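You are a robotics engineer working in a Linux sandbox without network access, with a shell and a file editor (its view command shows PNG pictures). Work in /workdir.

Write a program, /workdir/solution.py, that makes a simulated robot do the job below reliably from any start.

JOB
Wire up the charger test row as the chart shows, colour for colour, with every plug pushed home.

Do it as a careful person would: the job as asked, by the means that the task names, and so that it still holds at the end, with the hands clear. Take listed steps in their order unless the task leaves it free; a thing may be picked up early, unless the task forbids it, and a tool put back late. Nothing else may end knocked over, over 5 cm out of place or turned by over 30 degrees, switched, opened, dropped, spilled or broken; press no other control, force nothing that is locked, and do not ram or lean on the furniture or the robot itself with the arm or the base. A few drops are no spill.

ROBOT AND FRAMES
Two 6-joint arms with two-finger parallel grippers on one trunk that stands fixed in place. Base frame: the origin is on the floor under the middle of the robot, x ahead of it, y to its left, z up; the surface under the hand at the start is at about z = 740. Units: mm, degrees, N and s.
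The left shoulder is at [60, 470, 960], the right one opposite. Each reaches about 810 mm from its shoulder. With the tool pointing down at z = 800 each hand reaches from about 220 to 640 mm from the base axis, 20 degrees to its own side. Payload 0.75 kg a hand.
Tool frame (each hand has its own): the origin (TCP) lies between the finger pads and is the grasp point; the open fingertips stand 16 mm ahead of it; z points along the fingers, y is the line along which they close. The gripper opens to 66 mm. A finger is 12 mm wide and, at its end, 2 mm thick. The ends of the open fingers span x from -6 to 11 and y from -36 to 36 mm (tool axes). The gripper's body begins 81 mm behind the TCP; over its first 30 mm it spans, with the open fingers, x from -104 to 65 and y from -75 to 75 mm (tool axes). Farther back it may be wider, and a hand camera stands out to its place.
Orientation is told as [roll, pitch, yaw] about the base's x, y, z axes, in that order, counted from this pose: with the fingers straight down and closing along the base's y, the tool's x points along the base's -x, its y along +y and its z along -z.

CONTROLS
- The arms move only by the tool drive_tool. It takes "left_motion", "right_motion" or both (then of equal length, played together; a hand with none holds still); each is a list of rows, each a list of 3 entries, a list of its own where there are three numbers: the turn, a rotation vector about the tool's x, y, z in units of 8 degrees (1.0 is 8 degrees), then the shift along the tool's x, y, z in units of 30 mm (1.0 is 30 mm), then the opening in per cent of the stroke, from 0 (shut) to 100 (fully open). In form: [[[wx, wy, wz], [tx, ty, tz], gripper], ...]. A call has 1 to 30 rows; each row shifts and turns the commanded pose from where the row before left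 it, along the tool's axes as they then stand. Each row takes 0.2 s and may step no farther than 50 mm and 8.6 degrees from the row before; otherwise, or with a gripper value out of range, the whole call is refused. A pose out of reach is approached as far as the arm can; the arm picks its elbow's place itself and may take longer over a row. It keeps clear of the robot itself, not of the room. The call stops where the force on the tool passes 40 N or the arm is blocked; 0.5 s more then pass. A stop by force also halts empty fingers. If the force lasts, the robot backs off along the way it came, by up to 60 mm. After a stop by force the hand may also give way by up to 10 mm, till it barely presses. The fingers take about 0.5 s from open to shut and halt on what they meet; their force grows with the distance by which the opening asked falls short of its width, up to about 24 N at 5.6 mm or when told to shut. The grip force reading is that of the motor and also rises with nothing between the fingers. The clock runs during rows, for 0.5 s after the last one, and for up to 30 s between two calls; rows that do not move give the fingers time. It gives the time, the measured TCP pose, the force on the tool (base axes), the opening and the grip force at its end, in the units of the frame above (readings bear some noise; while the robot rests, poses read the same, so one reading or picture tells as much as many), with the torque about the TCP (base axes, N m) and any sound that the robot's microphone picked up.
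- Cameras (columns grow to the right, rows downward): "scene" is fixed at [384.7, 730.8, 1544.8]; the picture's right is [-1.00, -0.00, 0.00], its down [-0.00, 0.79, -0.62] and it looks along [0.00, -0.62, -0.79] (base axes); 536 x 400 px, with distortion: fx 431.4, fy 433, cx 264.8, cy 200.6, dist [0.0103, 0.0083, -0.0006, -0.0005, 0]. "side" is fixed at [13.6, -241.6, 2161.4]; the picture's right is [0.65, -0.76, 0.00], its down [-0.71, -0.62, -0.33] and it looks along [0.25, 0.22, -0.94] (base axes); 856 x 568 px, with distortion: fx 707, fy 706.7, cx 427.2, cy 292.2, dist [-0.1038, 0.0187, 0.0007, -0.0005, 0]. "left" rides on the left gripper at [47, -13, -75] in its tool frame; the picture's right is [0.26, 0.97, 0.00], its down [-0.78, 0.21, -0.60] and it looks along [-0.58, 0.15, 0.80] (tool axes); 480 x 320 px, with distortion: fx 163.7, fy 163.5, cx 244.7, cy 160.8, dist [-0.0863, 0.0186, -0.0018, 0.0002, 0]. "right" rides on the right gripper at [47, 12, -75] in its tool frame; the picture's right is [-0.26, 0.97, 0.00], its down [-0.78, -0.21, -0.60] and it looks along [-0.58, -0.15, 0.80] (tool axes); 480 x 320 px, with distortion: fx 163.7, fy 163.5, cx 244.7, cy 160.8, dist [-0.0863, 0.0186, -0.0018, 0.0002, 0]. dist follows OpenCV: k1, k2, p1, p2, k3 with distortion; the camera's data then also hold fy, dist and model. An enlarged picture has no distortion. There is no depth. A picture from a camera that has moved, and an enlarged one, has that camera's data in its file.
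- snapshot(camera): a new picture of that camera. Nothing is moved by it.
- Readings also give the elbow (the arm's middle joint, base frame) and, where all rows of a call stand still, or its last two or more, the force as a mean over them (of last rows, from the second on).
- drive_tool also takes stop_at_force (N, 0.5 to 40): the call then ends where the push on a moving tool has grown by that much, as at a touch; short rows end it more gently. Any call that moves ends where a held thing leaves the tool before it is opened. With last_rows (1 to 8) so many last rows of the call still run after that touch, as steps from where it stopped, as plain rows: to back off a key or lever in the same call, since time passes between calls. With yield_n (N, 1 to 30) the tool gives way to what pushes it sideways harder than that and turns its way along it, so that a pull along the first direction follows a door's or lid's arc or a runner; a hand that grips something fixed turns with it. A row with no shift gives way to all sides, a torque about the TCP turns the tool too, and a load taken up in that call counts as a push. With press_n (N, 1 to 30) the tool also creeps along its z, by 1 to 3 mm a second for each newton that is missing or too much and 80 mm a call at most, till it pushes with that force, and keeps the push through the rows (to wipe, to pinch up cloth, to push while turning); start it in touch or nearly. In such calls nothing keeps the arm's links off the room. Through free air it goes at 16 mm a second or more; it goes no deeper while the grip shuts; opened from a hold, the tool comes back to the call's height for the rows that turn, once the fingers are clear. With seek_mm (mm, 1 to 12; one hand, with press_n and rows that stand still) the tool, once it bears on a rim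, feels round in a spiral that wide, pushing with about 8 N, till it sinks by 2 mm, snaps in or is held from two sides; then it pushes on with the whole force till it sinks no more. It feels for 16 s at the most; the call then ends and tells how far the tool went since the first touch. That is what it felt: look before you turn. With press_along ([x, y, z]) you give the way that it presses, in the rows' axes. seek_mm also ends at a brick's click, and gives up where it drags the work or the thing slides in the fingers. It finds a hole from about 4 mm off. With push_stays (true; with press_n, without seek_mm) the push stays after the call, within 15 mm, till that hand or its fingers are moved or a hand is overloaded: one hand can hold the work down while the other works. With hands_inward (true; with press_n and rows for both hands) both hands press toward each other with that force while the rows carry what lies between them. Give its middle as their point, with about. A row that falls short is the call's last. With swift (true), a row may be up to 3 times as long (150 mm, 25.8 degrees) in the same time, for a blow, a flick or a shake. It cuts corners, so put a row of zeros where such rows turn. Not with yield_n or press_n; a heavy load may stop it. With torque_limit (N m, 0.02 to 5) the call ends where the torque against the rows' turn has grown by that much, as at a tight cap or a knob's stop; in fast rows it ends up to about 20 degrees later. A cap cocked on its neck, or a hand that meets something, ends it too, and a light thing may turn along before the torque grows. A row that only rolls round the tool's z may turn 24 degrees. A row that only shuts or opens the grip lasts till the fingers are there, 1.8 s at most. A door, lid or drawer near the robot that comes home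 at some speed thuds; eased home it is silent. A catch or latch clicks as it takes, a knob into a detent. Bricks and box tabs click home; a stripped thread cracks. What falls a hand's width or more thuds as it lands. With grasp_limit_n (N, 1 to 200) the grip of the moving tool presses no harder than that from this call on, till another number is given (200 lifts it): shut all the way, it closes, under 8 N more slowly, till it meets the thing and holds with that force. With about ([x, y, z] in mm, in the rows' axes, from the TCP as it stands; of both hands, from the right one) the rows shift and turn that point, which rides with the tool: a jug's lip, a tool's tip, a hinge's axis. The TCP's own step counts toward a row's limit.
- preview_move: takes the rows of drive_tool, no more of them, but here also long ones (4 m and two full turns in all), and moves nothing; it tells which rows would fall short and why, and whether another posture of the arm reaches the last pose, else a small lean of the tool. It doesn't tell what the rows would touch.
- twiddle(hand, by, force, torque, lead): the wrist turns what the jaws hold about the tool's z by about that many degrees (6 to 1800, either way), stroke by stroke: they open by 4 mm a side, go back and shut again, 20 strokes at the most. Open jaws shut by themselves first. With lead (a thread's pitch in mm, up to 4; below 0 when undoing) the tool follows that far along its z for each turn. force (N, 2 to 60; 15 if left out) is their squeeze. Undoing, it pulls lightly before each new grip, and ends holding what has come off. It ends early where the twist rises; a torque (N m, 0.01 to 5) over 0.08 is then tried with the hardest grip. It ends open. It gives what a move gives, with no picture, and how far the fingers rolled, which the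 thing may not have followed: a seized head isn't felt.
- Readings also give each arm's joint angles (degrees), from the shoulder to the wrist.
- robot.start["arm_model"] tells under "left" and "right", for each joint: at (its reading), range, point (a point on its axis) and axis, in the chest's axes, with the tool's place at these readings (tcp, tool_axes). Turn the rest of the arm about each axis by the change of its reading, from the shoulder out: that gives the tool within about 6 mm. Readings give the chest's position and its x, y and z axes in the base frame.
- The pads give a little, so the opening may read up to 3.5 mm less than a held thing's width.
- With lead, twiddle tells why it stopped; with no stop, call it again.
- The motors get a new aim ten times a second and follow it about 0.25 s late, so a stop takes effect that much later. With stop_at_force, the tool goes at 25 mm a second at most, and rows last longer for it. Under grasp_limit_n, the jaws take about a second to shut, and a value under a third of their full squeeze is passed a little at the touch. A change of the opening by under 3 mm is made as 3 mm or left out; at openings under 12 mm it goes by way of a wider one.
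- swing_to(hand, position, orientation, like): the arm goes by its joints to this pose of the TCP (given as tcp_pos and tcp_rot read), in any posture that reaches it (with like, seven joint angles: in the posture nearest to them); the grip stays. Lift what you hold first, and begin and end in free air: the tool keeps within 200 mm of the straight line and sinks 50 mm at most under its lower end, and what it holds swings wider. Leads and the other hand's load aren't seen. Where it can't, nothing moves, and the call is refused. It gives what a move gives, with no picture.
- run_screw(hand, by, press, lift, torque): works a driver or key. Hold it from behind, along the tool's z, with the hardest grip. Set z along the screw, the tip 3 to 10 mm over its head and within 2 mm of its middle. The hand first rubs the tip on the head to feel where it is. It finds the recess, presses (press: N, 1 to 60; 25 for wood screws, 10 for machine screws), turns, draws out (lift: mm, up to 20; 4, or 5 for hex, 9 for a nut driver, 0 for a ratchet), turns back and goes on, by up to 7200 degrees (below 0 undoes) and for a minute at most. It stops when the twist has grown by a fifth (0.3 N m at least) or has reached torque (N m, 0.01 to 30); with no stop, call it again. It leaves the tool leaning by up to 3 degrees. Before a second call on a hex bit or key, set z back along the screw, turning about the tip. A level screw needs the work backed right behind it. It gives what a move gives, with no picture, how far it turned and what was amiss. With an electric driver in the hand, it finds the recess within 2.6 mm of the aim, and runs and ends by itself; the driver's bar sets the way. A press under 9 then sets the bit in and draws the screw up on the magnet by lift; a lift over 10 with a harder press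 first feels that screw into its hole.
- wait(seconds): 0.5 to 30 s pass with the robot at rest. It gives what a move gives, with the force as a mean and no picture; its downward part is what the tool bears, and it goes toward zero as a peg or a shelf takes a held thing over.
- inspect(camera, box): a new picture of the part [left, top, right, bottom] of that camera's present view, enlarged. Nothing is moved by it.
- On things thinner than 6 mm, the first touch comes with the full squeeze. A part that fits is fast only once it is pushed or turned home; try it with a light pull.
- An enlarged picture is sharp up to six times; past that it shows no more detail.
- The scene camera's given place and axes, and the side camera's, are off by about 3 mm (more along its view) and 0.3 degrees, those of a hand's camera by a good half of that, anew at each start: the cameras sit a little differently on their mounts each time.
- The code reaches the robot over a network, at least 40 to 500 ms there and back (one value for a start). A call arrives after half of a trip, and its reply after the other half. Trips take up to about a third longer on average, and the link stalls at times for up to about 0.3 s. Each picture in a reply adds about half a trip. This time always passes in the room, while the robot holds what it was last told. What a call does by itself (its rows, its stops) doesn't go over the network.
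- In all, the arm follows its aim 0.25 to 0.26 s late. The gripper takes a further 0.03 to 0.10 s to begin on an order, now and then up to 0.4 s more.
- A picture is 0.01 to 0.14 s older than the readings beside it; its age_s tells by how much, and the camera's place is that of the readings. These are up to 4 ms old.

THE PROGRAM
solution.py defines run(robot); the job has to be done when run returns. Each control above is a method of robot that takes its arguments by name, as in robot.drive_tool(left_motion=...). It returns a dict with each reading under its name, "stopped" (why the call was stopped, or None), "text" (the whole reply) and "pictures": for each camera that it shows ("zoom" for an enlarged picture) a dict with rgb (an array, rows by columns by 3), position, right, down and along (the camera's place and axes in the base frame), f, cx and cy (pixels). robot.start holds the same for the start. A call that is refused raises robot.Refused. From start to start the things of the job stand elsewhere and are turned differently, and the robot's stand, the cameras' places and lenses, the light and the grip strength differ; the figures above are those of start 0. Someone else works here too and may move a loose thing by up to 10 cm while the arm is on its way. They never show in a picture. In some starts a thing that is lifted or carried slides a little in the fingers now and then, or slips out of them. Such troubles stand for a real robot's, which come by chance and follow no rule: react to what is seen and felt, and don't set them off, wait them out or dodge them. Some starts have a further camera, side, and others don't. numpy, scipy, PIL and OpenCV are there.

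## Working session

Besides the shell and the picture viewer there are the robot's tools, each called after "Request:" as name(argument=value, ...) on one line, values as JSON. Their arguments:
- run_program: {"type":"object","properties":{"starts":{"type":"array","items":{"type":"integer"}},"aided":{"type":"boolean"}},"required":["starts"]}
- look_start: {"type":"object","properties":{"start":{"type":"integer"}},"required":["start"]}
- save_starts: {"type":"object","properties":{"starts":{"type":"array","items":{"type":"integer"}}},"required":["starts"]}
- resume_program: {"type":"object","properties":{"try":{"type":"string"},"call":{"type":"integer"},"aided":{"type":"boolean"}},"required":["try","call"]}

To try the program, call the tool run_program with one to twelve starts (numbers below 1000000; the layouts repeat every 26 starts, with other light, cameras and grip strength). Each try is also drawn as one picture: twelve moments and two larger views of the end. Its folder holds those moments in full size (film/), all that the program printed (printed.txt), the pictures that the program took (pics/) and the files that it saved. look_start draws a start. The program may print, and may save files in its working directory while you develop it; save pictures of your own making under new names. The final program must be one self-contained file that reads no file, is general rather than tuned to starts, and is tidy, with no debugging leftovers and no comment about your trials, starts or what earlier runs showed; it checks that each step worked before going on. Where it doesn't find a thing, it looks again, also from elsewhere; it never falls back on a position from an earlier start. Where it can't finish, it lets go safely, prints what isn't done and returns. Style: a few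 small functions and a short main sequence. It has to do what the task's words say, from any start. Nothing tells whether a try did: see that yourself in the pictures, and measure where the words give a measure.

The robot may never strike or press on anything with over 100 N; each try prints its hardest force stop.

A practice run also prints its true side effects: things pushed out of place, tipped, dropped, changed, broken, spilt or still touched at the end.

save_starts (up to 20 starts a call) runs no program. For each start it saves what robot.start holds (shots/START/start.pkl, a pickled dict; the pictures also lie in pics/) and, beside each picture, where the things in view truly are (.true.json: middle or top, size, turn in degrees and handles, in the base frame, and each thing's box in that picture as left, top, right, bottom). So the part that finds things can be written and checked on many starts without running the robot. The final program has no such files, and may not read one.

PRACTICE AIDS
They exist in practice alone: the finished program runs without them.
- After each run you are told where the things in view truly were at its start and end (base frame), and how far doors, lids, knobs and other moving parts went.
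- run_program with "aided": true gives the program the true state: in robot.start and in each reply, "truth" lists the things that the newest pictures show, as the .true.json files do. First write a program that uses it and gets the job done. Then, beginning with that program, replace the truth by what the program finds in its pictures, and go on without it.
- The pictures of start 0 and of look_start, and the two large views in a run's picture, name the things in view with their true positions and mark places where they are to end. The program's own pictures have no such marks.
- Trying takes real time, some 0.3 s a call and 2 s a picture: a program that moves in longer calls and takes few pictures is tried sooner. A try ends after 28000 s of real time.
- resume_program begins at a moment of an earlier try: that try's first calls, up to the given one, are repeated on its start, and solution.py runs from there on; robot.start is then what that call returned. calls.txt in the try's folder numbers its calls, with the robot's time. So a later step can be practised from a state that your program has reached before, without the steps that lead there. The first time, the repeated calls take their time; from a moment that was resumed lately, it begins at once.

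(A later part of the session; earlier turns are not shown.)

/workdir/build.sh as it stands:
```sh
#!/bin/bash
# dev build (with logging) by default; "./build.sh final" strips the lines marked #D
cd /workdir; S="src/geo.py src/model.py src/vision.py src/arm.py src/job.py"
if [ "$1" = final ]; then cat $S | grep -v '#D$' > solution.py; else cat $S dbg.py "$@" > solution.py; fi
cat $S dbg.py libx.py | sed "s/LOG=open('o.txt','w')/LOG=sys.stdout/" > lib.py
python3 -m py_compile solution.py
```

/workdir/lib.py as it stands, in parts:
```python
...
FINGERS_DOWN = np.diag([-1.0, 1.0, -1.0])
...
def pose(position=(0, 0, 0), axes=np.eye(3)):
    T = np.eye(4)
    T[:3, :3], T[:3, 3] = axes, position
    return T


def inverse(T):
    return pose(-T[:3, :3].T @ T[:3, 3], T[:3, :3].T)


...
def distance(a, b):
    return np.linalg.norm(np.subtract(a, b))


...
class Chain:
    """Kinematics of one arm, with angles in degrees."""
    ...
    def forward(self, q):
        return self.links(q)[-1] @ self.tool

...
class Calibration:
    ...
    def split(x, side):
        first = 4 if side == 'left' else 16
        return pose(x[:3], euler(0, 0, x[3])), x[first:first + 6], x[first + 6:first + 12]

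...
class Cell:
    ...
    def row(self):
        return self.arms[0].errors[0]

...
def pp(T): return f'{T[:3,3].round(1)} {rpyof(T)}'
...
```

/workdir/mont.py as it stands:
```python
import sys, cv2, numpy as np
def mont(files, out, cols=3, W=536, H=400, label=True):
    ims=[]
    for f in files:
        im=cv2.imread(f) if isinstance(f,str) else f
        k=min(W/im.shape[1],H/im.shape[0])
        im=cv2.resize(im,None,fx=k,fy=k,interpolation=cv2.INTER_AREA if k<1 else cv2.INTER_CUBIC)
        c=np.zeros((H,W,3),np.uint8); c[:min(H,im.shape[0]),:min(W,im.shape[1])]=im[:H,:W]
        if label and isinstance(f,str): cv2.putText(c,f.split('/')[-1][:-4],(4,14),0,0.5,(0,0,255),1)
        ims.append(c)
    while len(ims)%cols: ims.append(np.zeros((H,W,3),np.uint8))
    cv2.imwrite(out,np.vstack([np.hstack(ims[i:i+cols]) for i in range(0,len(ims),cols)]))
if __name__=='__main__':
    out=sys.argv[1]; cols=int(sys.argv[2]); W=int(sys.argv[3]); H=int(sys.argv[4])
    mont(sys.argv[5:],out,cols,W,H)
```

```bash
cd /workdir && cat > k5.py <<'E'
from lib import *
run,t0,t1=sys.argv[1],float(sys.argv[2]),float(sys.argv[3])
st=pickle.load(open('shots/%d/start.pkl'%(int(run.split('start')[1])%26),'rb'))
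R=pickle.load(open(run+'/rec.pkl','rb')); row=R['views'][-1]['row']
for d in R['drives']:
    s,aim,q,f,m,t,o=d[:7]
    if t0<=t<=t1:
        c=Chain(st,s); A=inverse(row)@c.forward(aim); Q=inverse(row)@c.forward(q)
        print(round(t,1),s[0],'aim-q',(aim-q).round(1),'read',pp(Q@pose(axes=FINGERS_DOWN)),'F',(row[:3,:3].T@f).round(0),np.round(m,1),o,d[7:] )
E
python3 k5.py runs/017_start2 545 569
```

```text
545.9 r aim-q [-0.  -0.9 -0.6 -0.1  0.1  0.3] read [ -38.7 -206.7   49.3] [ -1.6 -37.    6.2] F [ 1.  5. -6.] [-0.3 -0.1 -0.2] 16.8 ()
548.8 r aim-q [-0.2  0.8 -0.7  0.7 -0.  -0.7] read [ -36.7 -206.2   49.4] [ -1.4 -37.3   5.8] F [-4. -4.  6.] [0.1 0.1 0. ] 16.8 ()
550.2 r aim-q [-0.3  0.8 -0.7  0.6 -0.  -0.7] read [ -36.2 -206.8   48.3] [ -1.4 -37.2   5.6] F [-8. -7.  6.] [-0.1 -0.   0.1] 16.8 ()
551.2 r aim-q [-0.3  0.9 -0.7  0.5 -0.  -0.7] read [ -35.4 -206.9   48.6] [ -1.3 -37.3   5.3] F [-7. -5.  6.] [-0.2 -0.1 -0.2] 16.8 ()
552.3 r aim-q [-0.3  0.9 -0.9  0.4 -0.  -0.5] read [ -35.  -207.6   48.5] [ -1.4 -37.2   5.4] F [-10.  -8.   6.] [-0.2 -0.2 -0.1] 16.8 ()
553.4 r aim-q [-0.4  0.9 -0.9  0.4 -0.  -0.5] read [ -34.7 -207.3   48.2] [ -1.4 -37.2   5.4] F [-10.  -8.   6.] [-0.2 -0.2 -0.2] 16.8 ()
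554.6 r aim-q [-0.6  0.6 -0.9  0.2  0.3 -0.4] read [ -34.4 -206.8   48.5] [ -1.3 -37.2   5.3] F [-11.  -7.   4.] [ 0.  -0.   0.1] 16.8 ()
555.9 r aim-q [-1.   0.3 -1.  -0.8  0.5  0.3] read [ -33.6 -206.6   48.4] [ -1.3 -37.1   5.1] F [-15.  -8.   2.] [0.1 0.2 0.2] 16.8 ()
557.0 r aim-q [-1.3  0.2 -1.5 -0.8  0.7 -0.1] read [ -32.6 -206.7   48.2] [ -1.1 -37.1   4.7] F [-19.  -9.   4.] [0.2 0.4 0.1] 16.8 ()
558.2 r aim-q [-1.7  0.1 -1.5 -1.4  0.7  0.1] read [ -31.2 -206.9   48.5] [ -1.  -37.2   4.2] F [-26. -11.   4.] [0.2 0.3 0.2] 16.8 ()
559.3 r aim-q [-2.  -0.1 -1.7 -1.9  0.8  0.3] read [ -30.3 -206.1   48.8] [ -0.9 -37.2   3.9] F [-29. -13.   8.] [0.  0.2 0.1] 17.0 ()
560.4 r aim-q [-2.3 -0.2 -2.  -2.   0.8  0.4] read [ -28.9 -206.    49. ] [ -1.  -37.3   4. ] F [-33. -13.   5.] [0.  0.6 0. ] 16.8 ()
561.4 r aim-q [-2.5 -0.4 -2.2 -1.6  1.   0.1] read [ -26.8 -206.2   48.8] [ -1.  -37.6   4. ] F [-37. -12.   5.] [0.  0.5 0.2] 16.8 ()
563.6 r aim-q [-2.7  0.3 -1.7 -2.2  0.6  0.4] read [ -50.2 -199.5   41.7] [ -1.1 -35.5   5.4] F [2. 3. 4.] [-0.3 -0.2 -0.2] 16.8 ()
565.4 r aim-q [-2.7  0.2 -1.9 -2.2  0.9  0.4] read [ -51.8 -200.    39.9] [ -1.1 -35.2   5.6] F [ 1. -1.  2.] [ 0.1 -0.   0.1] 26.9 ()
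567.9 r aim-q [-2.6 -1.5 -2.  -3.1  0.7  1.6] read [ -90.7 -200.5   78.3] [ -3.1 -31.2   8.7] F [-1. -1. -8.] [0.3 0.  0.2] 26.9 ()
```

```bash
cd /workdir && python3 k5.py runs/017_start1 192 202; python3 k5.py runs/017_start0 283 291; cat > solution.py <<'E'
def run(robot):
    print({k: v for k, v in robot.start.items() if k not in ('pictures', 'arm_model', 'text')})
    print(robot.start['text'])
E
```

```text
192.3 r aim-q [-0.5  0.3 -0.6 -1.1 -0.1  0.6] read [ -25.6 -225.8   51.6] [  0.7 -19.5  -5.3] F [-12.  -7.   2.] [-0.1  0.2 -0.1] 16.8 ()
193.2 r aim-q [-0.9  0.1 -1.2 -1.2 -0.2  0.3] read [ -24.8 -226.1   51.1] [  0.8 -19.6  -5.6] F [-15.  -5.   2.] [-0.3  0.4 -0.2] 16.8 ()
194.2 r aim-q [-1.1 -0.1 -1.2 -1.4 -0.3  0.5] read [ -22.7 -226.    51.5] [  0.9 -19.6  -5.7] F [-18.  -5.   1.] [-0.1  0.4 -0.1] 16.8 ()
195.0 r aim-q [-1.6 -0.3 -1.5 -1.4 -0.6  0.3] read [ -21.9 -225.9   50.9] [  0.8 -19.7  -5.7] F [-28. -12.   1.] [0.1 0.  0.2] 16.8 ()
195.9 r aim-q [-1.6 -0.5 -1.6 -1.1 -0.6 -0. ] read [ -17.8 -226.    51.5] [  1.  -20.1  -5.9] F [-26.  -9.  -0.] [-0.2  0.6 -0.1] 16.8 ()
197.1 r aim-q [ 0.  -0.   0.   0.1  0.1 -0. ] read [ -17.7 -225.7   51.5] [  1.  -20.2  -5.7] F [2. 2. 5.] [-0.1 -0.  -0.1] 16.8 ()
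198.7 r aim-q [ 0.  -0.  -0.1  0.2  0.1 -0.3] read [ -18.1 -226.2   51.2] [  1.  -20.2  -5.9] F [1. 0. 2.] [-0.1  0.1 -0. ] 26.8 ()
200.6 r aim-q [ 0.  -1.5 -0.8  0.2  0.3 -0.2] read [ -29.5 -231.4  100.9] [ -0.5 -19.   -5.4] F [  0.  -1. -10.] [ 0.2 -0.2  0.1] 26.8 ()
283.4 l aim-q [-1.5  0.3 -0.6 -1.6 -0.1  0.2] read [-30.8  96.4  51.6] [ -1.1 -36.3   0.7] F [-21.   7.   3.] [0.2 0.5 0.2] 11.0 ()
284.3 l aim-q [-2.   0.1 -0.9 -1.7 -0.1  0.1] read [-29.6  96.6  50.9] [ -1.2 -36.4   0.8] F [-23.   8.   1.] [0.2 0.4 0.2] 11.0 ()
285.1 l aim-q [-2.2 -0.1 -0.9 -1.7 -0.   0.4] read [-26.1  97.4  51.5] [ -1.2 -36.7   0.6] F [-28.  11.   1.] [-0.   0.1 -0.3] 11.0 ()
286.3 l aim-q [ 0.  -0.   0.1 -0.1 -0.  -0.1] read [-25.9  96.9  51.8] [ -1.5 -36.7   1. ] F [-9.  5.  2.] [-0.2 -0.1 -0.2] 11.0 ()
288.7 l aim-q [ 0.  -0.   0.1 -0.3 -0.1  0.1] read [-26.3  97.2  51.5] [ -1.4 -36.5   1. ] F [-2.  3.  0.] [-0.2 -0.1 -0.2] 21.1 ()
290.7 l aim-q [ 0.2 -1.3 -0.2 -0.1  0.5 -0.4] read [-39.1 100.   98.1] [ -0.9 -35.6   1. ] F [ 4. -2. -8.] [-0.3 -0.2 -0.2] 21.1 ()
```

Request:
resume_program(try="017_start2", call=304)

```text
start 2: the program ran to its end; ended at 562 s after 0 calls; force stops 1, the hardest at 40 N; side effects: test orange lead a is still touched; picture: runs/018_start2/film.png
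truly, at the start (base frame, mm): red lead middle [425.0, 189.0, 743.0]; red plug middle [472.0, 345.0, 746.0], turned -16.0 degrees; red plug middle [386.0, 31.0, 746.0], turned 169.0 degrees; yellow lead middle [260.0, -217.0, 743.0]; yellow plug middle [330.0, -64.0, 746.0], turned -25.0 degrees; yellow plug middle [190.0, -369.0, 746.0], turned 155.0 degrees; green lead middle [371.0, -4.0, 742.0]; green plug middle [419.0, 308.0, 746.0], turned -8.0 degrees; green plug middle [334.0, -318.0, 746.0], turned 172.0 degrees; black lead middle [347.0, -25.0, 743.0]; black plug middle [360.0, 173.0, 746.0], turned -4.0 degrees; black plug middle [334.0, -224.0, 746.0], turned 176.0 degrees; blue lead middle [247.0, 103.0, 742.0]; blue plug middle [282.0, 417.0, 746.0], turned -7.0 degrees; blue plug middle [212.0, -210.0, 746.0], turned 174.0 degrees; white lead middle [314.0, 165.0, 743.0]
truly, at the end (base frame, mm): red lead middle [413.0, 269.0, 756.0]; red plug middle [502.0, 320.0, 770.0], turned -97.0 degrees; red plug middle [489.0, 194.0, 773.0], turned -95.0 degrees; yellow lead middle [260.0, -217.0, 743.0]; yellow plug middle [330.0, -64.0, 746.0], turned -25.0 degrees; yellow plug middle [190.0, -369.0, 746.0], turned 155.0 degrees; green lead middle [372.0, -5.0, 742.0]; green plug middle [418.0, 306.0, 746.0], turned -12.0 degrees; green plug middle [334.0, -317.0, 746.0], turned 172.0 degrees; black lead middle [347.0, -25.0, 743.0]; black plug middle [360.0, 173.0, 746.0], turned -4.0 degrees; black plug middle [334.0, -224.0, 746.0], turned 176.0 degrees; blue lead middle [247.0, 103.0, 742.0]; blue plug middle [282.0, 417.0, 746.0], turned -7.0 degrees; blue plug middle [212.0, -210.0, 746.0], turned 174.0 degrees; white lead middle [314.0, 165.0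, 743.0]
{'stopped': None, 'time': 561.4, 'left_tcp_pos': [320.3, 437.9, 981.2], 'left_tcp_rot': [-1.8, 2.8, -0.1], 'left_ft_force': [0.6, -0.1, -0.4], 'left_moment': [0.02, 0.0, 0.0], 'left_opening': 20.8, 'left_grip_force': 0.0, 'left_joint angles': [5.4, -14.3, 0.0, 120.7, 2.1, 76.3, 4.8], 'left_elbow': [44.1, 472.0, 1265.0], 'right_tcp_pos': [437.3, -228.4, 787.2], 'right_tcp_rot': [-1.0, -37.6, -2.3], 'right_ft_force': [-38.5, -8.7, 6.1], 'right_moment': [0.03, 0.47, 0.1], 'right_opening': 16.8, 'right_grip_force': 32.6, 'right_joint angles': [44.3, 28.1, 0.0, 118.8, -78.4, 27.6, 117.2], 'right_elbow': [199.0, -335.1, 1196.9], "right joints allow a turn about the tool's z of": [60.0, -290.0], 'chest position': [-0.5, 0.1, 960.1], 'chest axes': [[1.0, 0.0, 0.0006], [0.0, 1.0, 0.0], [-0.0006, 0.0, 1.0]], 'heard': 'snap', 'stops so far': '1, the hardest at 40 N'}
time: 561.4
left_tcp_pos: [320.3, 437.9, 981.2]
left_tcp_rot: [-1.8, 2.8, -0.1]
left_ft_force: [0.6, -0.1, -0.4]
left_moment: [0.02, 0.0, 0.0]
left_opening: 20.8
left_grip_force: 0.0
left_joint angles: [5.4, -14.3, 0.0, 120.7, 2.1, 76.3, 4.8]
left_elbow: [44.1, 472.0, 1265.0]
right_tcp_pos: [437.3, -228.4, 787.2]
right_tcp_rot: [-1.0, -37.6, -2.3]
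right_ft_force: [-38.5, -8.7, 6.1]
right_moment: [0.03, 0.47, 0.1]
right_opening: 16.8
right_grip_force: 32.6
right_joint angles: [44.3, 28.1, 0.0, 118.8, -78.4, 27.6, 117.2]
right_elbow: [199.0, -335.1, 1196.9]
right joints allow a turn about the tool's z of: [60.0, -290.0]
chest position: [-0.5, 0.1, 960.1]
chest axes: [[1.0, 0.0, 0.0006], [0.0, 1.0, 0.0], [-0.0006, 0.0, 1.0]]
heard: snap
stops so far: 1, the hardest at 40 N
```

```bash
cd /workdir && cat > k6.py <<'E'
from lib import *
import glob
for run in sorted(glob.glob(sys.argv[1])):
    st=pickle.load(open('shots/%d/start.pkl'%(int(run.split('start')[1])%26),'rb'))
    R=pickle.load(open(run+'/rec.pkl','rb')); D=R['drives']; C={s:Chain(st,s) for s in ('left','right')}
    for a,b in zip(D,D[1:]):
        c=C[a[0]]; gap=lambda d: distance(c.forward(d[1])[:3,3],c.forward(d[2])[:3,3])
        if a[0]==b[0] and (gap(a)>17 or np.linalg.norm(a[3])>34): print(run[-10:],a[5],'gap',round(gap(a),1),'F',round(np.linalg.norm(a[3]),1),'-> dt',round(b[5]-a[5],1),'gap',round(gap(b),1),'F',round(np.linalg.norm(b[3]),1))
E
./build.sh; python3 k6.py 'runs/017*' | head -50; cd runs/017_start1; grep -n -A8 'HOME orange (0.0, -219' o.txt | cut -c1-140
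```

```text
017_start0 139.0 gap 17.2 F 28.6 -> dt 0.8 gap 19.8 F 28.1
017_start0 139.8 gap 19.8 F 28.1 -> dt 0.9 gap 0.4 F 0.3
017_start0 159.3 gap 17.6 F 9.6 -> dt 1.0 gap 20.0 F 12.3
017_start0 160.3 gap 20.0 F 12.3 -> dt 1.0 gap 19.1 F 7.2
017_start0 161.3 gap 19.1 F 7.2 -> dt 2.0 gap 12.4 F 14.0
017_start0 172.5 gap 17.1 F 4.7 -> dt 1.5 gap 10.8 F 13.0
017_start0 179.6 gap 17.9 F 8.1 -> dt 1.3 gap 17.9 F 6.5
017_start0 180.9 gap 17.9 F 6.5 -> dt 0.8 gap 16.8 F 21.4
017_start0 182.5 gap 21.9 F 23.8 -> dt 0.8 gap 27.8 F 24.4
017_start0 183.3 gap 27.8 F 24.4 -> dt 0.8 gap 32.7 F 25.4
017_start0 184.1 gap 32.7 F 25.4 -> dt 1.3 gap 32.3 F 26.8
017_start0 185.4 gap 32.3 F 26.8 -> dt 2.2 gap 5.8 F 16.3
017_start0 219.4 gap 17.4 F 9.8 -> dt 0.7 gap 17.9 F 12.6
017_start0 220.1 gap 17.9 F 12.6 -> dt 1.6 gap 12.0 F 11.3
017_start0 253.6 gap 20.2 F 8.0 -> dt 3.7 gap 7.9 F 18.8
017_start0 283.4 gap 18.5 F 22.7 -> dt 0.9 gap 24.2 F 24.6
017_start0 284.3 gap 24.2 F 24.6 -> dt 0.8 gap 27.0 F 30.1
017_start0 285.1 gap 27.0 F 30.1 -> dt 1.2 gap 0.3 F 10.7
017_start0 369.6 gap 19.4 F 21.9 -> dt 0.8 gap 26.1 F 28.2
017_start0 370.4 gap 26.1 F 28.2 -> dt 0.7 gap 28.6 F 25.2
017_start0 371.1 gap 28.6 F 25.2 -> dt 1.2 gap 0.3 F 12.0
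017_start0 375.5 gap 17.4 F 8.0 -> dt 3.1 gap 12.1 F 6.2
017_start0 389.6 gap 17.3 F 6.7 -> dt 0.8 gap 18.2 F 9.3
017_start0 390.4 gap 18.2 F 9.3 -> dt 0.7 gap 19.0 F 11.4
017_start0 391.1 gap 19.0 F 11.4 -> dt 1.4 gap 14.2 F 5.1
017_start0 420.2 gap 21.0 F 26.3 -> dt 1.2 gap 0.4 F 7.2
017_start0 454.8 gap 17.8 F 6.1 -> dt 1.0 gap 10.9 F 6.6
017_start0 508.7 gap 20.6 F 28.4 -> dt 1.2 gap 0.4 F 6.8
017_start0 526.5 gap 17.6 F 5.1 -> dt 1.6 gap 17.4 F 5.7
017_start0 528.1 gap 17.4 F 5.7 -> dt 2.0 gap 9.2 F 30.7
017_start0 536.4 gap 20.0 F 7.6 -> dt 3.1 gap 8.9 F 7.4
017_start0 564.0 gap 18.4 F 14.8 -> dt 3.0 gap 6.2 F 10.9
017_start0 601.6 gap 20.5 F 28.4 -> dt 0.8 gap 22.7 F 22.7
017_start0 602.4 gap 22.7 F 22.7 -> dt 1.2 gap 1.7 F 8.1
017_start0 723.0 gap 22.1 F 26.0 -> dt 0.8 gap 25.1 F 29.2
017_start0 723.8 gap 25.1 F 29.2 -> dt 1.2 gap 0.5 F 3.5
017_start0 781.0 gap 23.5 F 30.3 -> dt 0.8 gap 31.2 F 22.3
017_start0 781.8 gap 31.2 F 22.3 -> dt 0.8 gap 37.4 F 26.3
017_start0 782.6 gap 37.4 F 26.3 -> dt 0.9 gap 44.3 F 36.1
017_start0 783.5 gap 44.3 F 36.1 -> dt 1.0 gap 54.4 F 37.2
017_start0 784.5 gap 54.4 F 37.2 -> dt 0.7 gap 60.6 F 33.9
017_start0 785.2 gap 60.6 F 33.9 -> dt 2.0 gap 0.5 F 13.6
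017_start0 796.7 gap 17.0 F 22.7 -> dt 1.2 gap 16.4 F 20.1
017_start0 801.1 gap 17.2 F 7.6 -> dt 0.8 gap 16.9 F 19.9
017_start0 805.9 gap 17.4 F 19.4 -> dt 0.7 gap 17.5 F 21.8
017_start0 806.6 gap 17.5 F 21.8 -> dt 0.8 gap 17.1 F 21.5
017_start0 807.4 gap 17.1 F 21.5 -> dt 1.0 gap 17.6 F 20.5
017_start0 808.4 gap 17.6 F 20.5 -> dt 1.0 gap 25.7 F 25.3
017_start0 809.4 gap 25.7 F 25.3 -> dt 0.8 gap 32.0 F 27.9
017_start0 810.2 gap 32.0 F 27.9 -> dt 0.8 gap 37.0 F 22.4
118:HOME orange (0.0, -219.5, 33.9)
119-JOB orange (0.0, -346.0, 68.0) [ -52.8 -331.2    6. ] [  0.   0. -90.] try 0 t 200.6 call 133
120-  sight orange [ -52.8 -331.2    6. ] [  0.  -0. -90.] 0 0.0 merit -16.8 under 0.0
121-    [d025]
122-JOB orange (0.0, -346.0, 68.0) [ -53.8 -393.2    6. ] [  0.   0. 150.] try 0 t 204.6 call 135
123-  sight orange [ -52.7 -394.2    4.4] [ -1.9  15.1 -22.6] 55 0.95 merit 29.3 under -4.6
124-    [d026]
125-  plan insert right 0.58 (45, 0) lies [-1.9 15.1] clutter 0.0
126-  sight orange [ -49.1 -394.8    5.6] [ -1.    0.9 -24.4] 51 0.98 merit 29.7 under -0.7Traceback (most recent call last):
  File "/workdir/k6.py", line 8, in <module>
    if a[0]==b[0] and (gap(a)>17 or np.linalg.norm(a[3])>34): print(run[-10:],a[5],'gap',round(gap(a),1),'F',round(np.linalg.norm(a[3]),1),'-> dt',round(b[5]-a[5],1),'gap',round(gap(b),1),'F',round(np.linalg.norm(b[3]),1))
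                                                              ~~~~~^^^^^^^^^^^^^^^^^^^^^^^^^^^^^^^^^^^^^^^^^^^^^^^^^^^^^^^^^^^^^^^^^^^^^^^^^^^^^^^^^^^^^^^^^^^^^^^^^^^^^^^^^^^^^^^^^^^^^^^^^^^^^^^^^^^^^^^^^^^^^^^^^^^^^^^^^^^
BrokenPipeError: [Errno 32] Broken pipe
```

```bash
cd /workdir && sed -i 's/(gap(a)>17 or np.linalg.norm(a\[3\])>34)/np.linalg.norm(a[3])>36/' k6.py && python3 k6.py 'runs/01[67]*' | cut -c1-90 | head -40; cd runs/017_start1; python3 ../../mont.py ../../m.png 3 480 320 d02[3-9]* d03[0-1]*
```

```text
016_start0 807.4 gap 7.1 F 37.4 -> dt 2.9 gap 7.4 F 22.2
016_start0 811.1 gap 8.3 F 36.6 -> dt 4.5 gap 21.0 F 8.7
016_start0 867.4 gap 8.5 F 37.9 -> dt 4.1 gap 17.2 F 28.3
016_start0 901.3 gap 12.7 F 36.7 -> dt 3.2 gap 10.4 F 24.6
016_start0 909.1 gap 16.4 F 38.7 -> dt 4.1 gap 12.6 F 11.7
016_start0 923.2 gap 36.5 F 37.8 -> dt 1.6 gap 0.4 F 1.6
016_start0 1053.4 gap 7.6 F 36.0 -> dt 2.8 gap 7.1 F 20.5
016_start0 1212.7 gap 12.8 F 39.1 -> dt 3.8 gap 18.9 F 6.5
016_start0 1258.5 gap 12.3 F 36.8 -> dt 1.0 gap 13.3 F 39.9
016_start0 1259.5 gap 13.3 F 39.9 -> dt 3.7 gap 16.2 F 10.7
016_start1 373.8 gap 8.3 F 36.5 -> dt 1.0 gap 9.5 F 35.5
016_start1 512.0 gap 8.8 F 39.3 -> dt 1.7 gap 6.4 F 23.6
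016_start1 614.4 gap 8.2 F 38.4 -> dt 1.1 gap 9.7 F 35.5
016_start1 636.8 gap 11.8 F 36.8 -> dt 1.6 gap 7.9 F 27.1
016_start1 653.8 gap 11.1 F 36.3 -> dt 1.6 gap 7.0 F 21.1
016_start1 696.3 gap 10.1 F 38.1 -> dt 1.0 gap 13.5 F 39.4
016_start1 697.3 gap 13.5 F 39.4 -> dt 5.5 gap 27.3 F 6.0
016_start1 767.9 gap 14.7 F 36.6 -> dt 4.0 gap 14.8 F 27.4
016_start1 820.5 gap 16.2 F 39.3 -> dt 1.0 gap 18.3 F 38.2
016_start1 821.5 gap 18.3 F 38.2 -> dt 3.5 gap 9.6 F 11.6
016_start1 875.9 gap 13.7 F 39.3 -> dt 4.3 gap 13.8 F 20.1
016_start1 940.1 gap 21.6 F 37.6 -> dt 6.0 gap 10.1 F 20.0
016_start1 1086.0 gap 14.3 F 39.8 -> dt 3.4 gap 12.4 F 13.0
016_start1 1135.3 gap 14.7 F 37.8 -> dt 3.8 gap 14.3 F 6.3
016_start1 1147.5 gap 27.6 F 36.8 -> dt 4.6 gap 16.9 F 11.5
016_start1 1189.6 gap 12.2 F 39.7 -> dt 4.1 gap 16.9 F 26.6
016_start1 1371.5 gap 22.1 F 39.9 -> dt 2.9 gap 9.9 F 8.1
016_start1 1425.1 gap 8.5 F 39.8 -> dt 1.1 gap 8.3 F 39.3
016_start1 1426.2 gap 8.3 F 39.3 -> dt 5.5 gap 8.3 F 28.4
016_start1 1444.2 gap 21.7 F 36.9 -> dt 1.8 gap 0.4 F 5.2
016_start1 1642.3 gap 12.2 F 36.5 -> dt 1.0 gap 14.4 F 38.3
016_start1 1643.3 gap 14.4 F 38.3 -> dt 2.3 gap 25.1 F 30.2
016_start1 1647.7 gap 32.8 F 39.7 -> dt 2.5 gap 0.4 F 2.7
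016_start1 1769.5 gap 14.2 F 36.2 -> dt 4.5 gap 18.5 F 6.8
016_start1 1913.3 gap 17.4 F 36.8 -> dt 3.3 gap 9.1 F 22.3
016_start1 2361.4 gap 10.3 F 37.4 -> dt 6.0 gap 0.8 F 8.6
016_start1 2401.2 gap 14.3 F 38.4 -> dt 2.8 gap 8.0 F 20.8
016_start1 2404.9 gap 8.4 F 38.0 -> dt 1.8 gap 0.1 F 3.2
016_start2 583.8 gap 12.5 F 38.5 -> dt 2.3 gap 22.8 F 33.8
016_start2 587.5 gap 26.3 F 36.1 -> dt 1.2 gap 28.9 F 35.7
```

View /workdir/m.png

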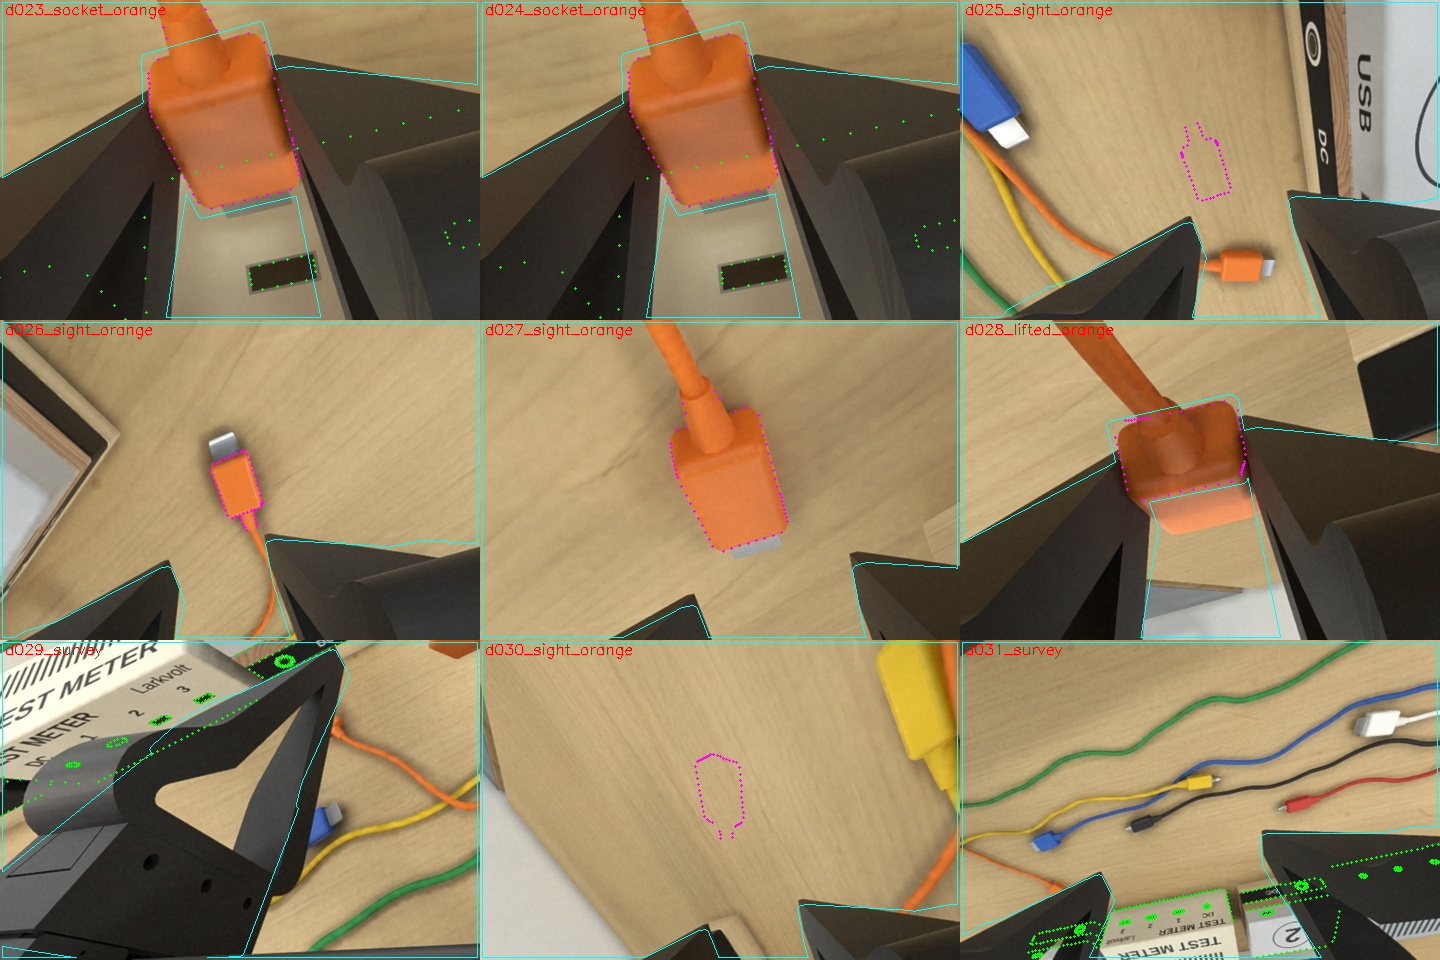

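```bash
cd /workdir && sed -n '126,165p' runs/017_start1/o.txt | cut -c1-150; python3 k5.py runs/017_start1 212 262 | cut -c1-130 | awk 'NR%2==0 || NR>14'
```

```text
  sight orange [ -49.1 -394.8    5.6] [ -1.    0.9 -24.4] 51 0.98 merit 29.7 under -0.7
    [d027]
    l [ 43.83 -26.1   59.68] [-0.42  0.11 -0.92] [-5.7 -2.3  6.3]
    l [-0.   -8.85 30.89] [-1.24 -0.26 -0.41] [3.7 0.6 5.2]
    l [ 0.19 -0.1  13.78] [-1.55 -0.21 -0.38] [-6.1 -4.6  7.8]
    l [-0.14  0.45  5.45] [-1.37 -0.72  0.35] [-5.8 -4.8  8.2]
    l [ 0.36 -0.23  3.38] [-1.98 -0.74 -0.43] [-7.5 -2.4  8.3]
    l [ 0.63 -0.03  3.09] [-2.49 -1.34 -1.76] [-11.9  -6.6  17.5]
    l [1.01 0.29 2.89] [-2.88 -1.68 -3.06] [-16.9  -7.   23.3]
    l [1.01 0.36 2.79] [-3.15 -1.93 -4.23] [-14.9  -3.5  27.8]
  lowered [1.09 0.65 2.88] [-1.88 -0.79 -0.28]
  held orange [ 3.5 -0.9 23.7] [-178.6  -68.6 -179.5] 28 0.64 merit 6.8 open 16.9 moved [ 2.85 -0.8  -5.09  2.93 22.85 -0.3 ]
    [d028]
  settle [ -51.5 -395.2    6. ] [  0.    0.  -22.6] twist -1.8257812132350608
    l [ 0.85 -0.58  9.92] [ 0.03  0.05 -0.25] [2.8 3.2 4.7]
    l [2.51 0.31 6.17] [-1.46 -0.51 -1.08] [-6.9 -4.   6.8]
    l [0.53 0.17 2.11] [-1.14  0.21 -0.5 ] [3.6 1.1 4.9]
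    l [0.35 0.37 0.18] [-1.66 -0.61 -0.68] [-4.1 -4.6  6.9]
  lowered [0.35 0.37 0.18] [-1.66 -0.61 -0.68]
  SETBACK out of reach
  lay down [-120.  -395.2    6. ] [  0.    0.  -22.6] twist -1.8257812132350608
SHORT [" would meet the robot's body; short by 1.0 mm and 4.0 degrees)"]
  SETBACK outer the hand is held back
SHORT ["would meet the robot's body; short by 10.0 mm and 0.0 degrees)"]
JOB orange (0.0, -346.0, 68.0) False try 1 t 260.3 call 164
SHORT [" would meet the robot's body; short by 5.0 mm and 1.0 degrees)"]
  look [-63.75 -93.75   6.  ] right
    [d029]
JOB orange (0.0, -346.0, 68.0) [ -55.2 -430.8    6. ] [   0.    0. -130.] try 1 t 261.8 call 166
SHORT [" would meet the robot's body; short by 3.0 mm and 1.0 degrees)"]
  sight orange [ -55.3 -430.8    6. ] [   0.    0. -130.] 0 0.0 merit -14.7 under 0.0
    [d030]
JOB orange (0.0, -346.0, 68.0) False try 1 t 267.8 call 169
  look [-156.75  -77.25    6.  ] right
    [d031]
JOB orange (0.0, -346.0, 68.0) [ -76.2 -312.2    6. ] [ 0.  0. 40.] try 1 t 273.2 call 171
  sight orange [ -56.4 -298.     4.8] [-1.4  0.  30.6] 56 1.0 merit 32.2 under -1.4
    [d032]
  plan stage right 0.3 (5, 0) lies [-1.4  0. ] clutter 0.0
  sight orange [ -55.9 -298.1    4.5] [-1.4  0.3 30.3] 54 0.98 merit 33.7 under -1.7
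223.9 r aim-q [ 0.1  0.6  0.3  1.4 -0.3 -1.5] read [ -51.1 -393.1   58.5] [  6.  -34.5 -28.7] F [2. 1. 5.] [-0.2 -0.1 -0.2] 29.8 (
227.0 r aim-q [ 0.3  0.6  0.8 -0.1 -0.2  0.1] read [ -57.1 -397.3   55.9] [  8.9 -47.3 -33.6] F [4. 1. 5.] [0.2 0.2 0.2] 29.8 ()
229.4 r aim-q [ 0.1  0.4 -0.2 -0.1 -0.3 -0.2] read [ -57.4 -388.1   29.8] [  4.9 -46.3 -29.4] F [-5. -5.  8.] [0.1 0.2 0. ] 29.8 (
231.7 r aim-q [ 0.2  1.3 -0.2 -0.6 -0.3  0.3] read [ -55.6 -387.9   28.1] [  4.5 -46.3 -29.4] F [-11.  -8.  18.] [0.3 0.2 0.3] 29.
233.8 r aim-q [ 0.2  1.8 -0.4 -0.7 -0.6  0. ] read [ -55.5 -387.4   27.9] [  4.7 -46.5 -29.7] F [-15.  -5.  28.] [ 0.4  0.3 -0. ] 
237.0 r aim-q [ 0.3  0.8 -0.2  0.1 -0.5  0. ] read [ -54.7 -385.6   28. ] [  4.6 -46.5 -28.8] F [-5. -3.  7.] [-0.1 -0.3  0. ] 16.
241.0 r aim-q [ 0.   1.   0.4 -0.3  0.4  0.5] read [ -55.  -384.8   54.6] [  8.  -47.5 -29.9] F [2. 3. 6.] [ 0.1  0.2 -0. ] 16.9 (
242.0 r aim-q [-0.1  0.9  0.4  0.  -0.1 -0.1] read [ -57.9 -389.2   47. ] [  6.2 -47.3 -29. ] F [2. 3. 5.] [ 0.1  0.1 -0. ] 16.9 (
243.4 r aim-q [ 0.3  1.  -0.1 -0.6 -0.1  0.4] read [ -56.7 -388.8   42.6] [  5.4 -47.2 -28.6] F [-6. -5.  7.] [-0.1 -0.2 -0.1] 16.
245.1 r aim-q [ 0.4  0.8  0.6  0.4 -0.1 -0.4] read [ -58.5 -388.6   38.8] [  4.9 -46.9 -27.7] F [3. 1. 5.] [0.1 0.1 0.1] 16.9 ()
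246.7 r aim-q [ 0.2  0.8 -0.2 -0.2 -0.1 -0.2] read [ -59.1 -388.3   36.5] [  4.5 -46.8 -27.6] F [-4. -5.  7.] [ 0.   0.  -0.1] 16.
248.2 r aim-q [ 0.2  0.8 -0.  -0.4 -0.1  0.1] read [ -58.2 -387.7   36.9] [  4.4 -46.8 -27.6] F [-5. -6.  5.] [-0. -0.  0.] 17.6 (
256.9 r aim-q [   8.    23.6   -4.2    2.6    6.2 -157.9] read [-113.3 -377.6  120.3] [ -8.2  65.4 153.6] F [12.  3.  6.] [ 0.6 -0
257.7 r aim-q [ 0.  -0.  -0.   0.   0.   0.3] read [-113.3 -377.6  120.3] [ -7.5  65.4 154.3] F [12.  4. -0.] [ 0.4 -0.9 -1.8] 17.
259.4 r aim-q [ 0.  -0.   0.1  0.2 -0.1  0.6] read [-112.6 -376.5  120.8] [ -7.1  65.6 155. ] F [10.  9. -2.] [ 0.2 -0.9 -1.8] 27.
260.3 r aim-q [  5.6 -16.5   0.3  13.    1.4 -18. ] read [-112.6 -376.5  120.8] [ -7.1  65.6 155. ] F [13.  9. -2.] [ 0.3 -0.7 -1.
261.8 r aim-q [ -8.1   9.6 -80.9  91.3  15.8  65.9] read [-112.9 -375.9  120.5] [ -7.1  65.5 155.1] F [13. 10. -4.] [ 0.3 -0.8 -2.
```

```bash
cd /workdir && sed -i "s/s\[0\],'aim-q'/s[0],q.round(0),'aim-q'/; s/,np.round(m,1),o,d\[7:\] )/,o)/" k5.py && python3 k5.py runs/017_start1 200 228 | cut -c1-170;  python3 k5.py runs/017_start1 247 258 | cut -c1-170; python3 -c "
import pickle;s=pickle.load(open('shots/1/start.pkl','rb'));print(s['arm_model']['right']['range'])"
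```

```text
200.6 r [ 38.  20. 110. -23.  39.  65.] aim-q [ 0.  -1.5 -0.8  0.2  0.3 -0.2] read [ -29.5 -231.4  100.9] [ -0.5 -19.   -5.4] F [  0.  -1. -10.] 26.8
204.6 r [ 27.  11. 123. -18.  40. 139.] aim-q [-0.   0.8  0.4 -1.   0.2  1.1] read [ -56.  -331.   106.1] [ 12.7  -5.  -93.9] F [2. 2. 5.] 29.8
214.5 r [   9.   13.  119.    4.   52. -135.] aim-q [ 0.1  0.9  0.5 -0.7  0.   0.3] read [ -54.5 -396.2  102.9] [  1.   -4.8 146.8] F [2. 2. 6.] 29.8
223.9 r [ 25.  15. 142. -93.  26. 146.] aim-q [ 0.1  0.6  0.3  1.4 -0.3 -1.5] read [ -51.1 -393.1   58.5] [  6.  -34.5 -28.7] F [2. 1. 5.] 29.8
226.0 r [  26.   19.  141. -109.   42.  172.] aim-q [ 0.3  1.1 -0.5  0.3  0.4 -0.2] read [ -14.4 -415.8   84.3] [ 19.7 -48.6 -48.4] F [-5. -3.  6.] 29.8
227.0 r [  33.   22.  145. -108.   42.  171.] aim-q [ 0.3  0.6  0.8 -0.1 -0.2  0.1] read [ -57.1 -397.3   55.9] [  8.9 -47.3 -33.6] F [4. 1. 5.] 29.8
248.2 r [  34.   26.  144. -109.   43.  171.] aim-q [ 0.2  0.8 -0.  -0.4 -0.1  0.1] read [ -58.2 -387.7   36.9] [  4.4 -46.8 -27.6] F [-5. -6.  5.] 17.6
256.9 r [ 56.  16. 155. -97.  64.  -7.] aim-q [   8.    23.6   -4.2    2.6    6.2 -157.9] read [-113.3 -377.6  120.3] [ -8.2  65.4 153.6] F [12.  3.  6.] 17.6
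257.7 r [ 56.  16. 155. -97.  64.  -7.] aim-q [ 0.  -0.  -0.   0.   0.   0.3] read [-113.3 -377.6  120.3] [ -7.5  65.4 154.3] F [12.  4. -0.] 17.6
[[-175.0, 175.0], [-104.0, 70.0], [0.0, 0.0], [2.0, 178.0], [-175.0, 175.0], [-105.0, 126.0], [-175.0, 175.0]]
```

```bash
cd /workdir && cat > solution.py <<'E'
import numpy as np
from scipy.spatial.transform import Rotation
def run(robot):
    print([k for k in robot.start if k in ('pictures','arm_model')], list(robot.start.get('pictures',{})))
    r=robot.start; R=Rotation.from_euler('xyz',r['right_tcp_rot'],degrees=True).as_matrix()@np.diag([-1,1,-1.])
    d=R.T@np.array([-0.995,0.1,0])
    for i in range(14):
        r=robot.drive_tool(right_motion=[[[0,0,0],list(d*(0 if i==0 else 2)/30),0]])
        print(i,r['right_tcp_pos'],r['right_ft_force'],r.get('heard'),r['stopped'])
E
```

```text
(no output)
```

Request:
resume_program(try="017_start2", call=304)

```text
start 2: the program ran to its end; ended at 578 s after 14 calls; force stops 0; side effects: test orange lead a is still touched; picture: runs/019_start2/film.png
truly, at the start (base frame, mm): red lead middle [425.0, 189.0, 743.0]; red plug middle [472.0, 345.0, 746.0], turned -16.0 degrees; red plug middle [386.0, 31.0, 746.0], turned 169.0 degrees; yellow lead middle [260.0, -217.0, 743.0]; yellow plug middle [330.0, -64.0, 746.0], turned -25.0 degrees; yellow plug middle [190.0, -369.0, 746.0], turned 155.0 degrees; green lead middle [371.0, -4.0, 742.0]; green plug middle [419.0, 308.0, 746.0], turned -8.0 degrees; green plug middle [334.0, -318.0, 746.0], turned 172.0 degrees; black lead middle [347.0, -25.0, 743.0]; black plug middle [360.0, 173.0, 746.0], turned -4.0 degrees; black plug middle [334.0, -224.0, 746.0], turned 176.0 degrees;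 blue lead middle [247.0, 103.0, 742.0]; blue plug middle [282.0, 417.0, 746.0], turned -7.0 degrees; blue plug middle [212.0, -210.0, 746.0], turned 174.0 degrees; white lead middle [314.0, 165.0, 743.0]
truly, at the end (base frame, mm): red lead middle [413.0, 269.0, 756.0]; red plug middle [502.0, 320.0, 770.0], turned -97.0 degrees; red plug middle [489.0, 194.0, 773.0], turned -95.0 degrees; yellow lead middle [260.0, -217.0, 743.0]; yellow plug middle [330.0, -64.0, 746.0], turned -25.0 degrees; yellow plug middle [190.0, -369.0, 746.0], turned 155.0 degrees; green lead middle [372.0, -5.0, 742.0]; green plug middle [418.0, 306.0, 746.0], turned -12.0 degrees; green plug middle [334.0, -317.0, 746.0], turned 172.0 degrees; black lead middle [347.0, -25.0, 743.0]; black plug middle [360.0, 173.0, 746.0], turned -4.0 degrees; black plug middle [334.0, -224.0, 746.0], turned 176.0 degrees; blue lead middle [247.0, 103.0, 742.0]; blue plug middle [282.0, 417.0, 746.0], turned -7.0 degrees; blue plug middle [212.0, -210.0, 746.0], turned 174.0 degrees; white lead middle [314.0, 165.0, 743.0]
['pictures', 'arm_model'] []
0 [437.1, -228.6, 787.4] [-1.6, -0.5, 2.3] None None
1 [437.0, -228.5, 787.4] [3.2, 2.6, 1.6] None None
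2 [436.9, -228.5, 787.4] [7.6, 3.3, -0.1] None None
3 [436.7, -228.5, 787.4] [13.1, 7.0, -3.4] None None
4 [436.1, -228.5, 787.4] [15.8, 7.0, -4.8] None None
5 [434.9, -228.5, 787.3] [18.3, 7.5, -5.9] None None
6 [428.7, -226.7, 786.8] [6.4, 4.7, -1.4] pop None
7 [424.8, -226.8, 785.1] [6.1, 5.0, -4.1] None None
8 [422.4, -226.5, 784.1] [7.1, 5.4, -4.8] None None
9 [420.1, -226.7, 783.3] [7.2, 5.1, -4.2] None None
10 [418.0, -226.2, 782.6] [6.0, 7.1, -5.0] None None
11 [415.8, -226.7, 781.7] [7.9, 5.9, -6.6] None None
12 [414.1, -226.9, 781.1] [7.7, 7.4, -6.9] None None
13 [411.7, -226.6, 780.3] [7.2, 5.9, -7.4] None None
```

```bash
cd /workdir && awk '/JOB yellow \(0.0, 27.0, 29.9\).*try 0/{f=1} /JOB yellow \(0.0, 179/{f=0} f' runs/017_start1/o.txt | grep -v -E '^    (l|g|\[)' | cut -c1-140 | head -60; grep -E 'plan stage right' runs/017_start1/o.txt | head -8 | cut -c1-100 | awk '{print $NF}' | xargs
```

```text
JOB yellow (0.0, 27.0, 29.9) [-147.8 -418.2    6. ] [  0.   0. -90.] try 0 t 882.1 call 616
  sight yellow [-147.8 -419.2    4.3] [ -2.6  -0.4 -89.6] 44 0.92 merit 24.7 under -2.0
  plan insert right 2.27 (50, 0) lies [-2.6 -0.4] clutter 0.0
  sight yellow [-148.  -420.     5.3] [ -0.7  -0.2 -88.5] 42 0.95 merit 15.8 under -0.8
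  lowered [1.4  0.91 3.86] [-1.41 -0.86 -0.07]
  held yellow [ 1.6 -0.7 21.6] [-179.8  -62.4 -179.3] 25 0.74 merit 12.2 open 10.9 moved [ 1.23 -0.73 -0.9   1.53 11.13 -0.34]
  settle [-147.6 -417.3    6. ] [  0.    0.  -89.6] twist -0.8070463316603167
  lowered [-0.56 -1.24  0.18] [-0.25  0.44 -0.41]
    p [-0. -0. -4.] [0.56 0.88 3.9 ] [-5.  -6.  12.1] 11.6 snapthud
    p [-0. -0. -7.] [0.55 0.88 3.8 ] [-6.3 -6.8 18.7] 11.6 snapthud
    p [ -0.  -0. -10.] [0.66 0.79 3.79] [-6.7 -6.4 21.8] 11.7 snapthud
    p [ -0.  -0. -13.] [0.66 0.76 3.74] [-6.4 -4.6 24.4] 11.7 snapthud
  held yellow [ 0.8 -0.8 23.2] [ 178.6  -62.6 -177.6] 26 0.74 merit 12.5 open 10.8 moved [ 1.73 -0.77 -1.32  0.75 12.43 -1.19]
  insert cost 0.8250386584039872 roll 12.781253141670376
  cal (265, 0.86) [ 70.3  48.8  78.1 -81.7  59.9 137.1]
  held yellow [ 0.7 -0.7 23.9] [ 177.4  -62.2 -176.9] 27 0.75 merit 13.6 open 10.8 moved [ 0.7  -0.66 -0.31 -0.71 -0.34 -1.42]
  socket 0 0.0 [0. 0. 0.]
    p [6. 0. 0.] [ 8.19 -2.63  0.7 ] [-4.8 -2.   2.4] 10.8 
  entered [ 8.19 -2.63  0.7 ]
    p [12.  0.  0.] [ 8.39 -2.6   0.73] [-8.4  4.5  0.6] 10.8 
    p [16.  0.  0.] [ 8.51 -2.69  0.66] [-11.8   5.7   0. ] 10.8 
    p [20.  0.  0.] [ 8.59 -2.65  0.69] [-21.6  -9.9   4.2] 10.8 
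    p [24.  0.  0.] [ 8.57 -2.55  0.68] [-23.8  -8.2   3. ] 10.8 
    p [28.  0.  0.] [ 8.66 -2.51  0.65] [-26.   -5.1   3. ] 10.8 
    p [32.  0.  0.] [ 8.65 -2.39  0.57] [-28.4  -3.5   2.7] 10.8 
  held yellow [ 0.8 -0.4 23.7] [ 178.6  -62.2 -178.1] 27 0.77 merit 11.4 open 10.8 moved [-0.2  -0.36  0.03  0.23 -0.04 -0.87]
  socket 0 0.0 [0. 0. 0.]
    p [6. 0. 0.] [ 7.8  -2.54 -0.37] [ -9.1 -15.    7. ] 10.8 
  entered [ 7.8  -2.54 -0.37]
    p [12.  0.  0.] [ 7.91 -2.45 -0.33] [-16.3 -13.5   5.7] 10.8 
    p [16.  0.  0.] [ 7.93 -2.36 -0.46] [-20.2 -14.7   7. ] 10.8 
    p [20.  0.  0.] [ 8.   -2.22 -0.56] [-25.7 -17.2   6.3] 10.8 
    p [24.  0.  0.] [ 8.3  -2.03 -0.54] [-31.5 -19.3   7.5] 10.8 
    p [28.  0.  0.] [ 8.27 -1.83 -0.56] [-31.  -15.2   5.9] 10.8 
    p [32.  0.  0.] [ 8.27 -1.77 -0.5 ] [-34.7 -16.2   5.5] 10.8 
  held yellow [ 0.6 -0.7 24.1] [ 177.3  -62.2 -177. ] 26 0.72 merit 13.5 open 10.8 moved [ 0.45 -0.65 -0.04 -0.38  0.07 -1.38]
  socket 0 0.0 [0. 0. 0.]
    p [6. 0. 0.] [ 8.25 -3.51  0.6 ] [ -9.5 -15.6   6.7] 10.8 
  entered [ 8.25 -3.51  0.6 ]
    p [12.  0.  0.] [ 8.45 -3.26  0.5 ] [-12.3   0.1   3.1] 10.8 
    p [16.  0.  0.] [ 8.42 -3.25  0.35] [-16.2  -0.3   3.7] 10.8 
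    p [20.  0.  0.] [ 8.52 -3.25  0.37] [-23.4  -7.8   5.4] 10.8 
    p [24.  0.  0.] [ 8.49 -3.12  0.33] [-25.7  -7.1   4.3] 10.8 
    p [28.  0.  0.] [ 8.49 -3.06  0.28] [-25.8  -2.6   2.8] 10.8 
    p [32.  0.  0.] [ 8.47 -3.01  0.27] [-27.2   0.1   1.6] 10.8 
  held yellow [ 0.5 -0.6 24.5] [ 177.6  -62.2 -177.8] 26 0.72 merit 13.9 open 10.8 moved [ 0.37 -0.59 -0.01 -0.34 -0.03 -1.04]
  socket 2 0.18 [0. 0. 0.]
    p [6. 0. 0.] [ 8.64 -4.12  0.91] [-8.  -9.   5.4] 10.8 
  entered [ 8.64 -4.12  0.91]
    p [12.  0.  0.] [ 8.8  -4.06  0.84] [-12.8  -1.3   2.4] 10.8 
    p [16.  0.  0.] [ 9.   -3.96  0.73] [-19.3 -10.7   4.9] 10.8 
    p [20.  0.  0.] [ 9.01 -3.88  0.68] [-23.7 -14.3   6.1] 10.8 
    p [24.  0.  0.] [ 9.4  -3.9   0.68] [-29.  -15.1   7.3] 10.8 
    p [28.  0.  0.] [ 9.44 -3.92  0.68] [-30.6 -15.2   5.2] 10.8 
    p [32.  0.  0.] [ 9.42 -3.79  0.76] [-29.4  -7.6   4.6] 10.8 
  held yellow [ 0.4 -0.6 24.7] [ 177.6  -62.2 -178. ] 25 0.69 merit 13.9 open 10.8 moved [ 0.21 -0.56 -0.02 -0.16 -0.   -0.93]
  socket 0 0.0 [0. 0. 0.]
    p [6. 0. 0.] [ 8.98 -2.68  0.96] [-3.5 -2.3  3.5] 10.8 
  entered [ 8.98 -2.68  0.96]
    p [12.  0.  0.] [ 9.14 -2.61  0.9 ] [-18.3 -15.4   6.5] 10.8 
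0.0 0.0 0.0 0.0 0.0 0.0 0.0 0.233
```

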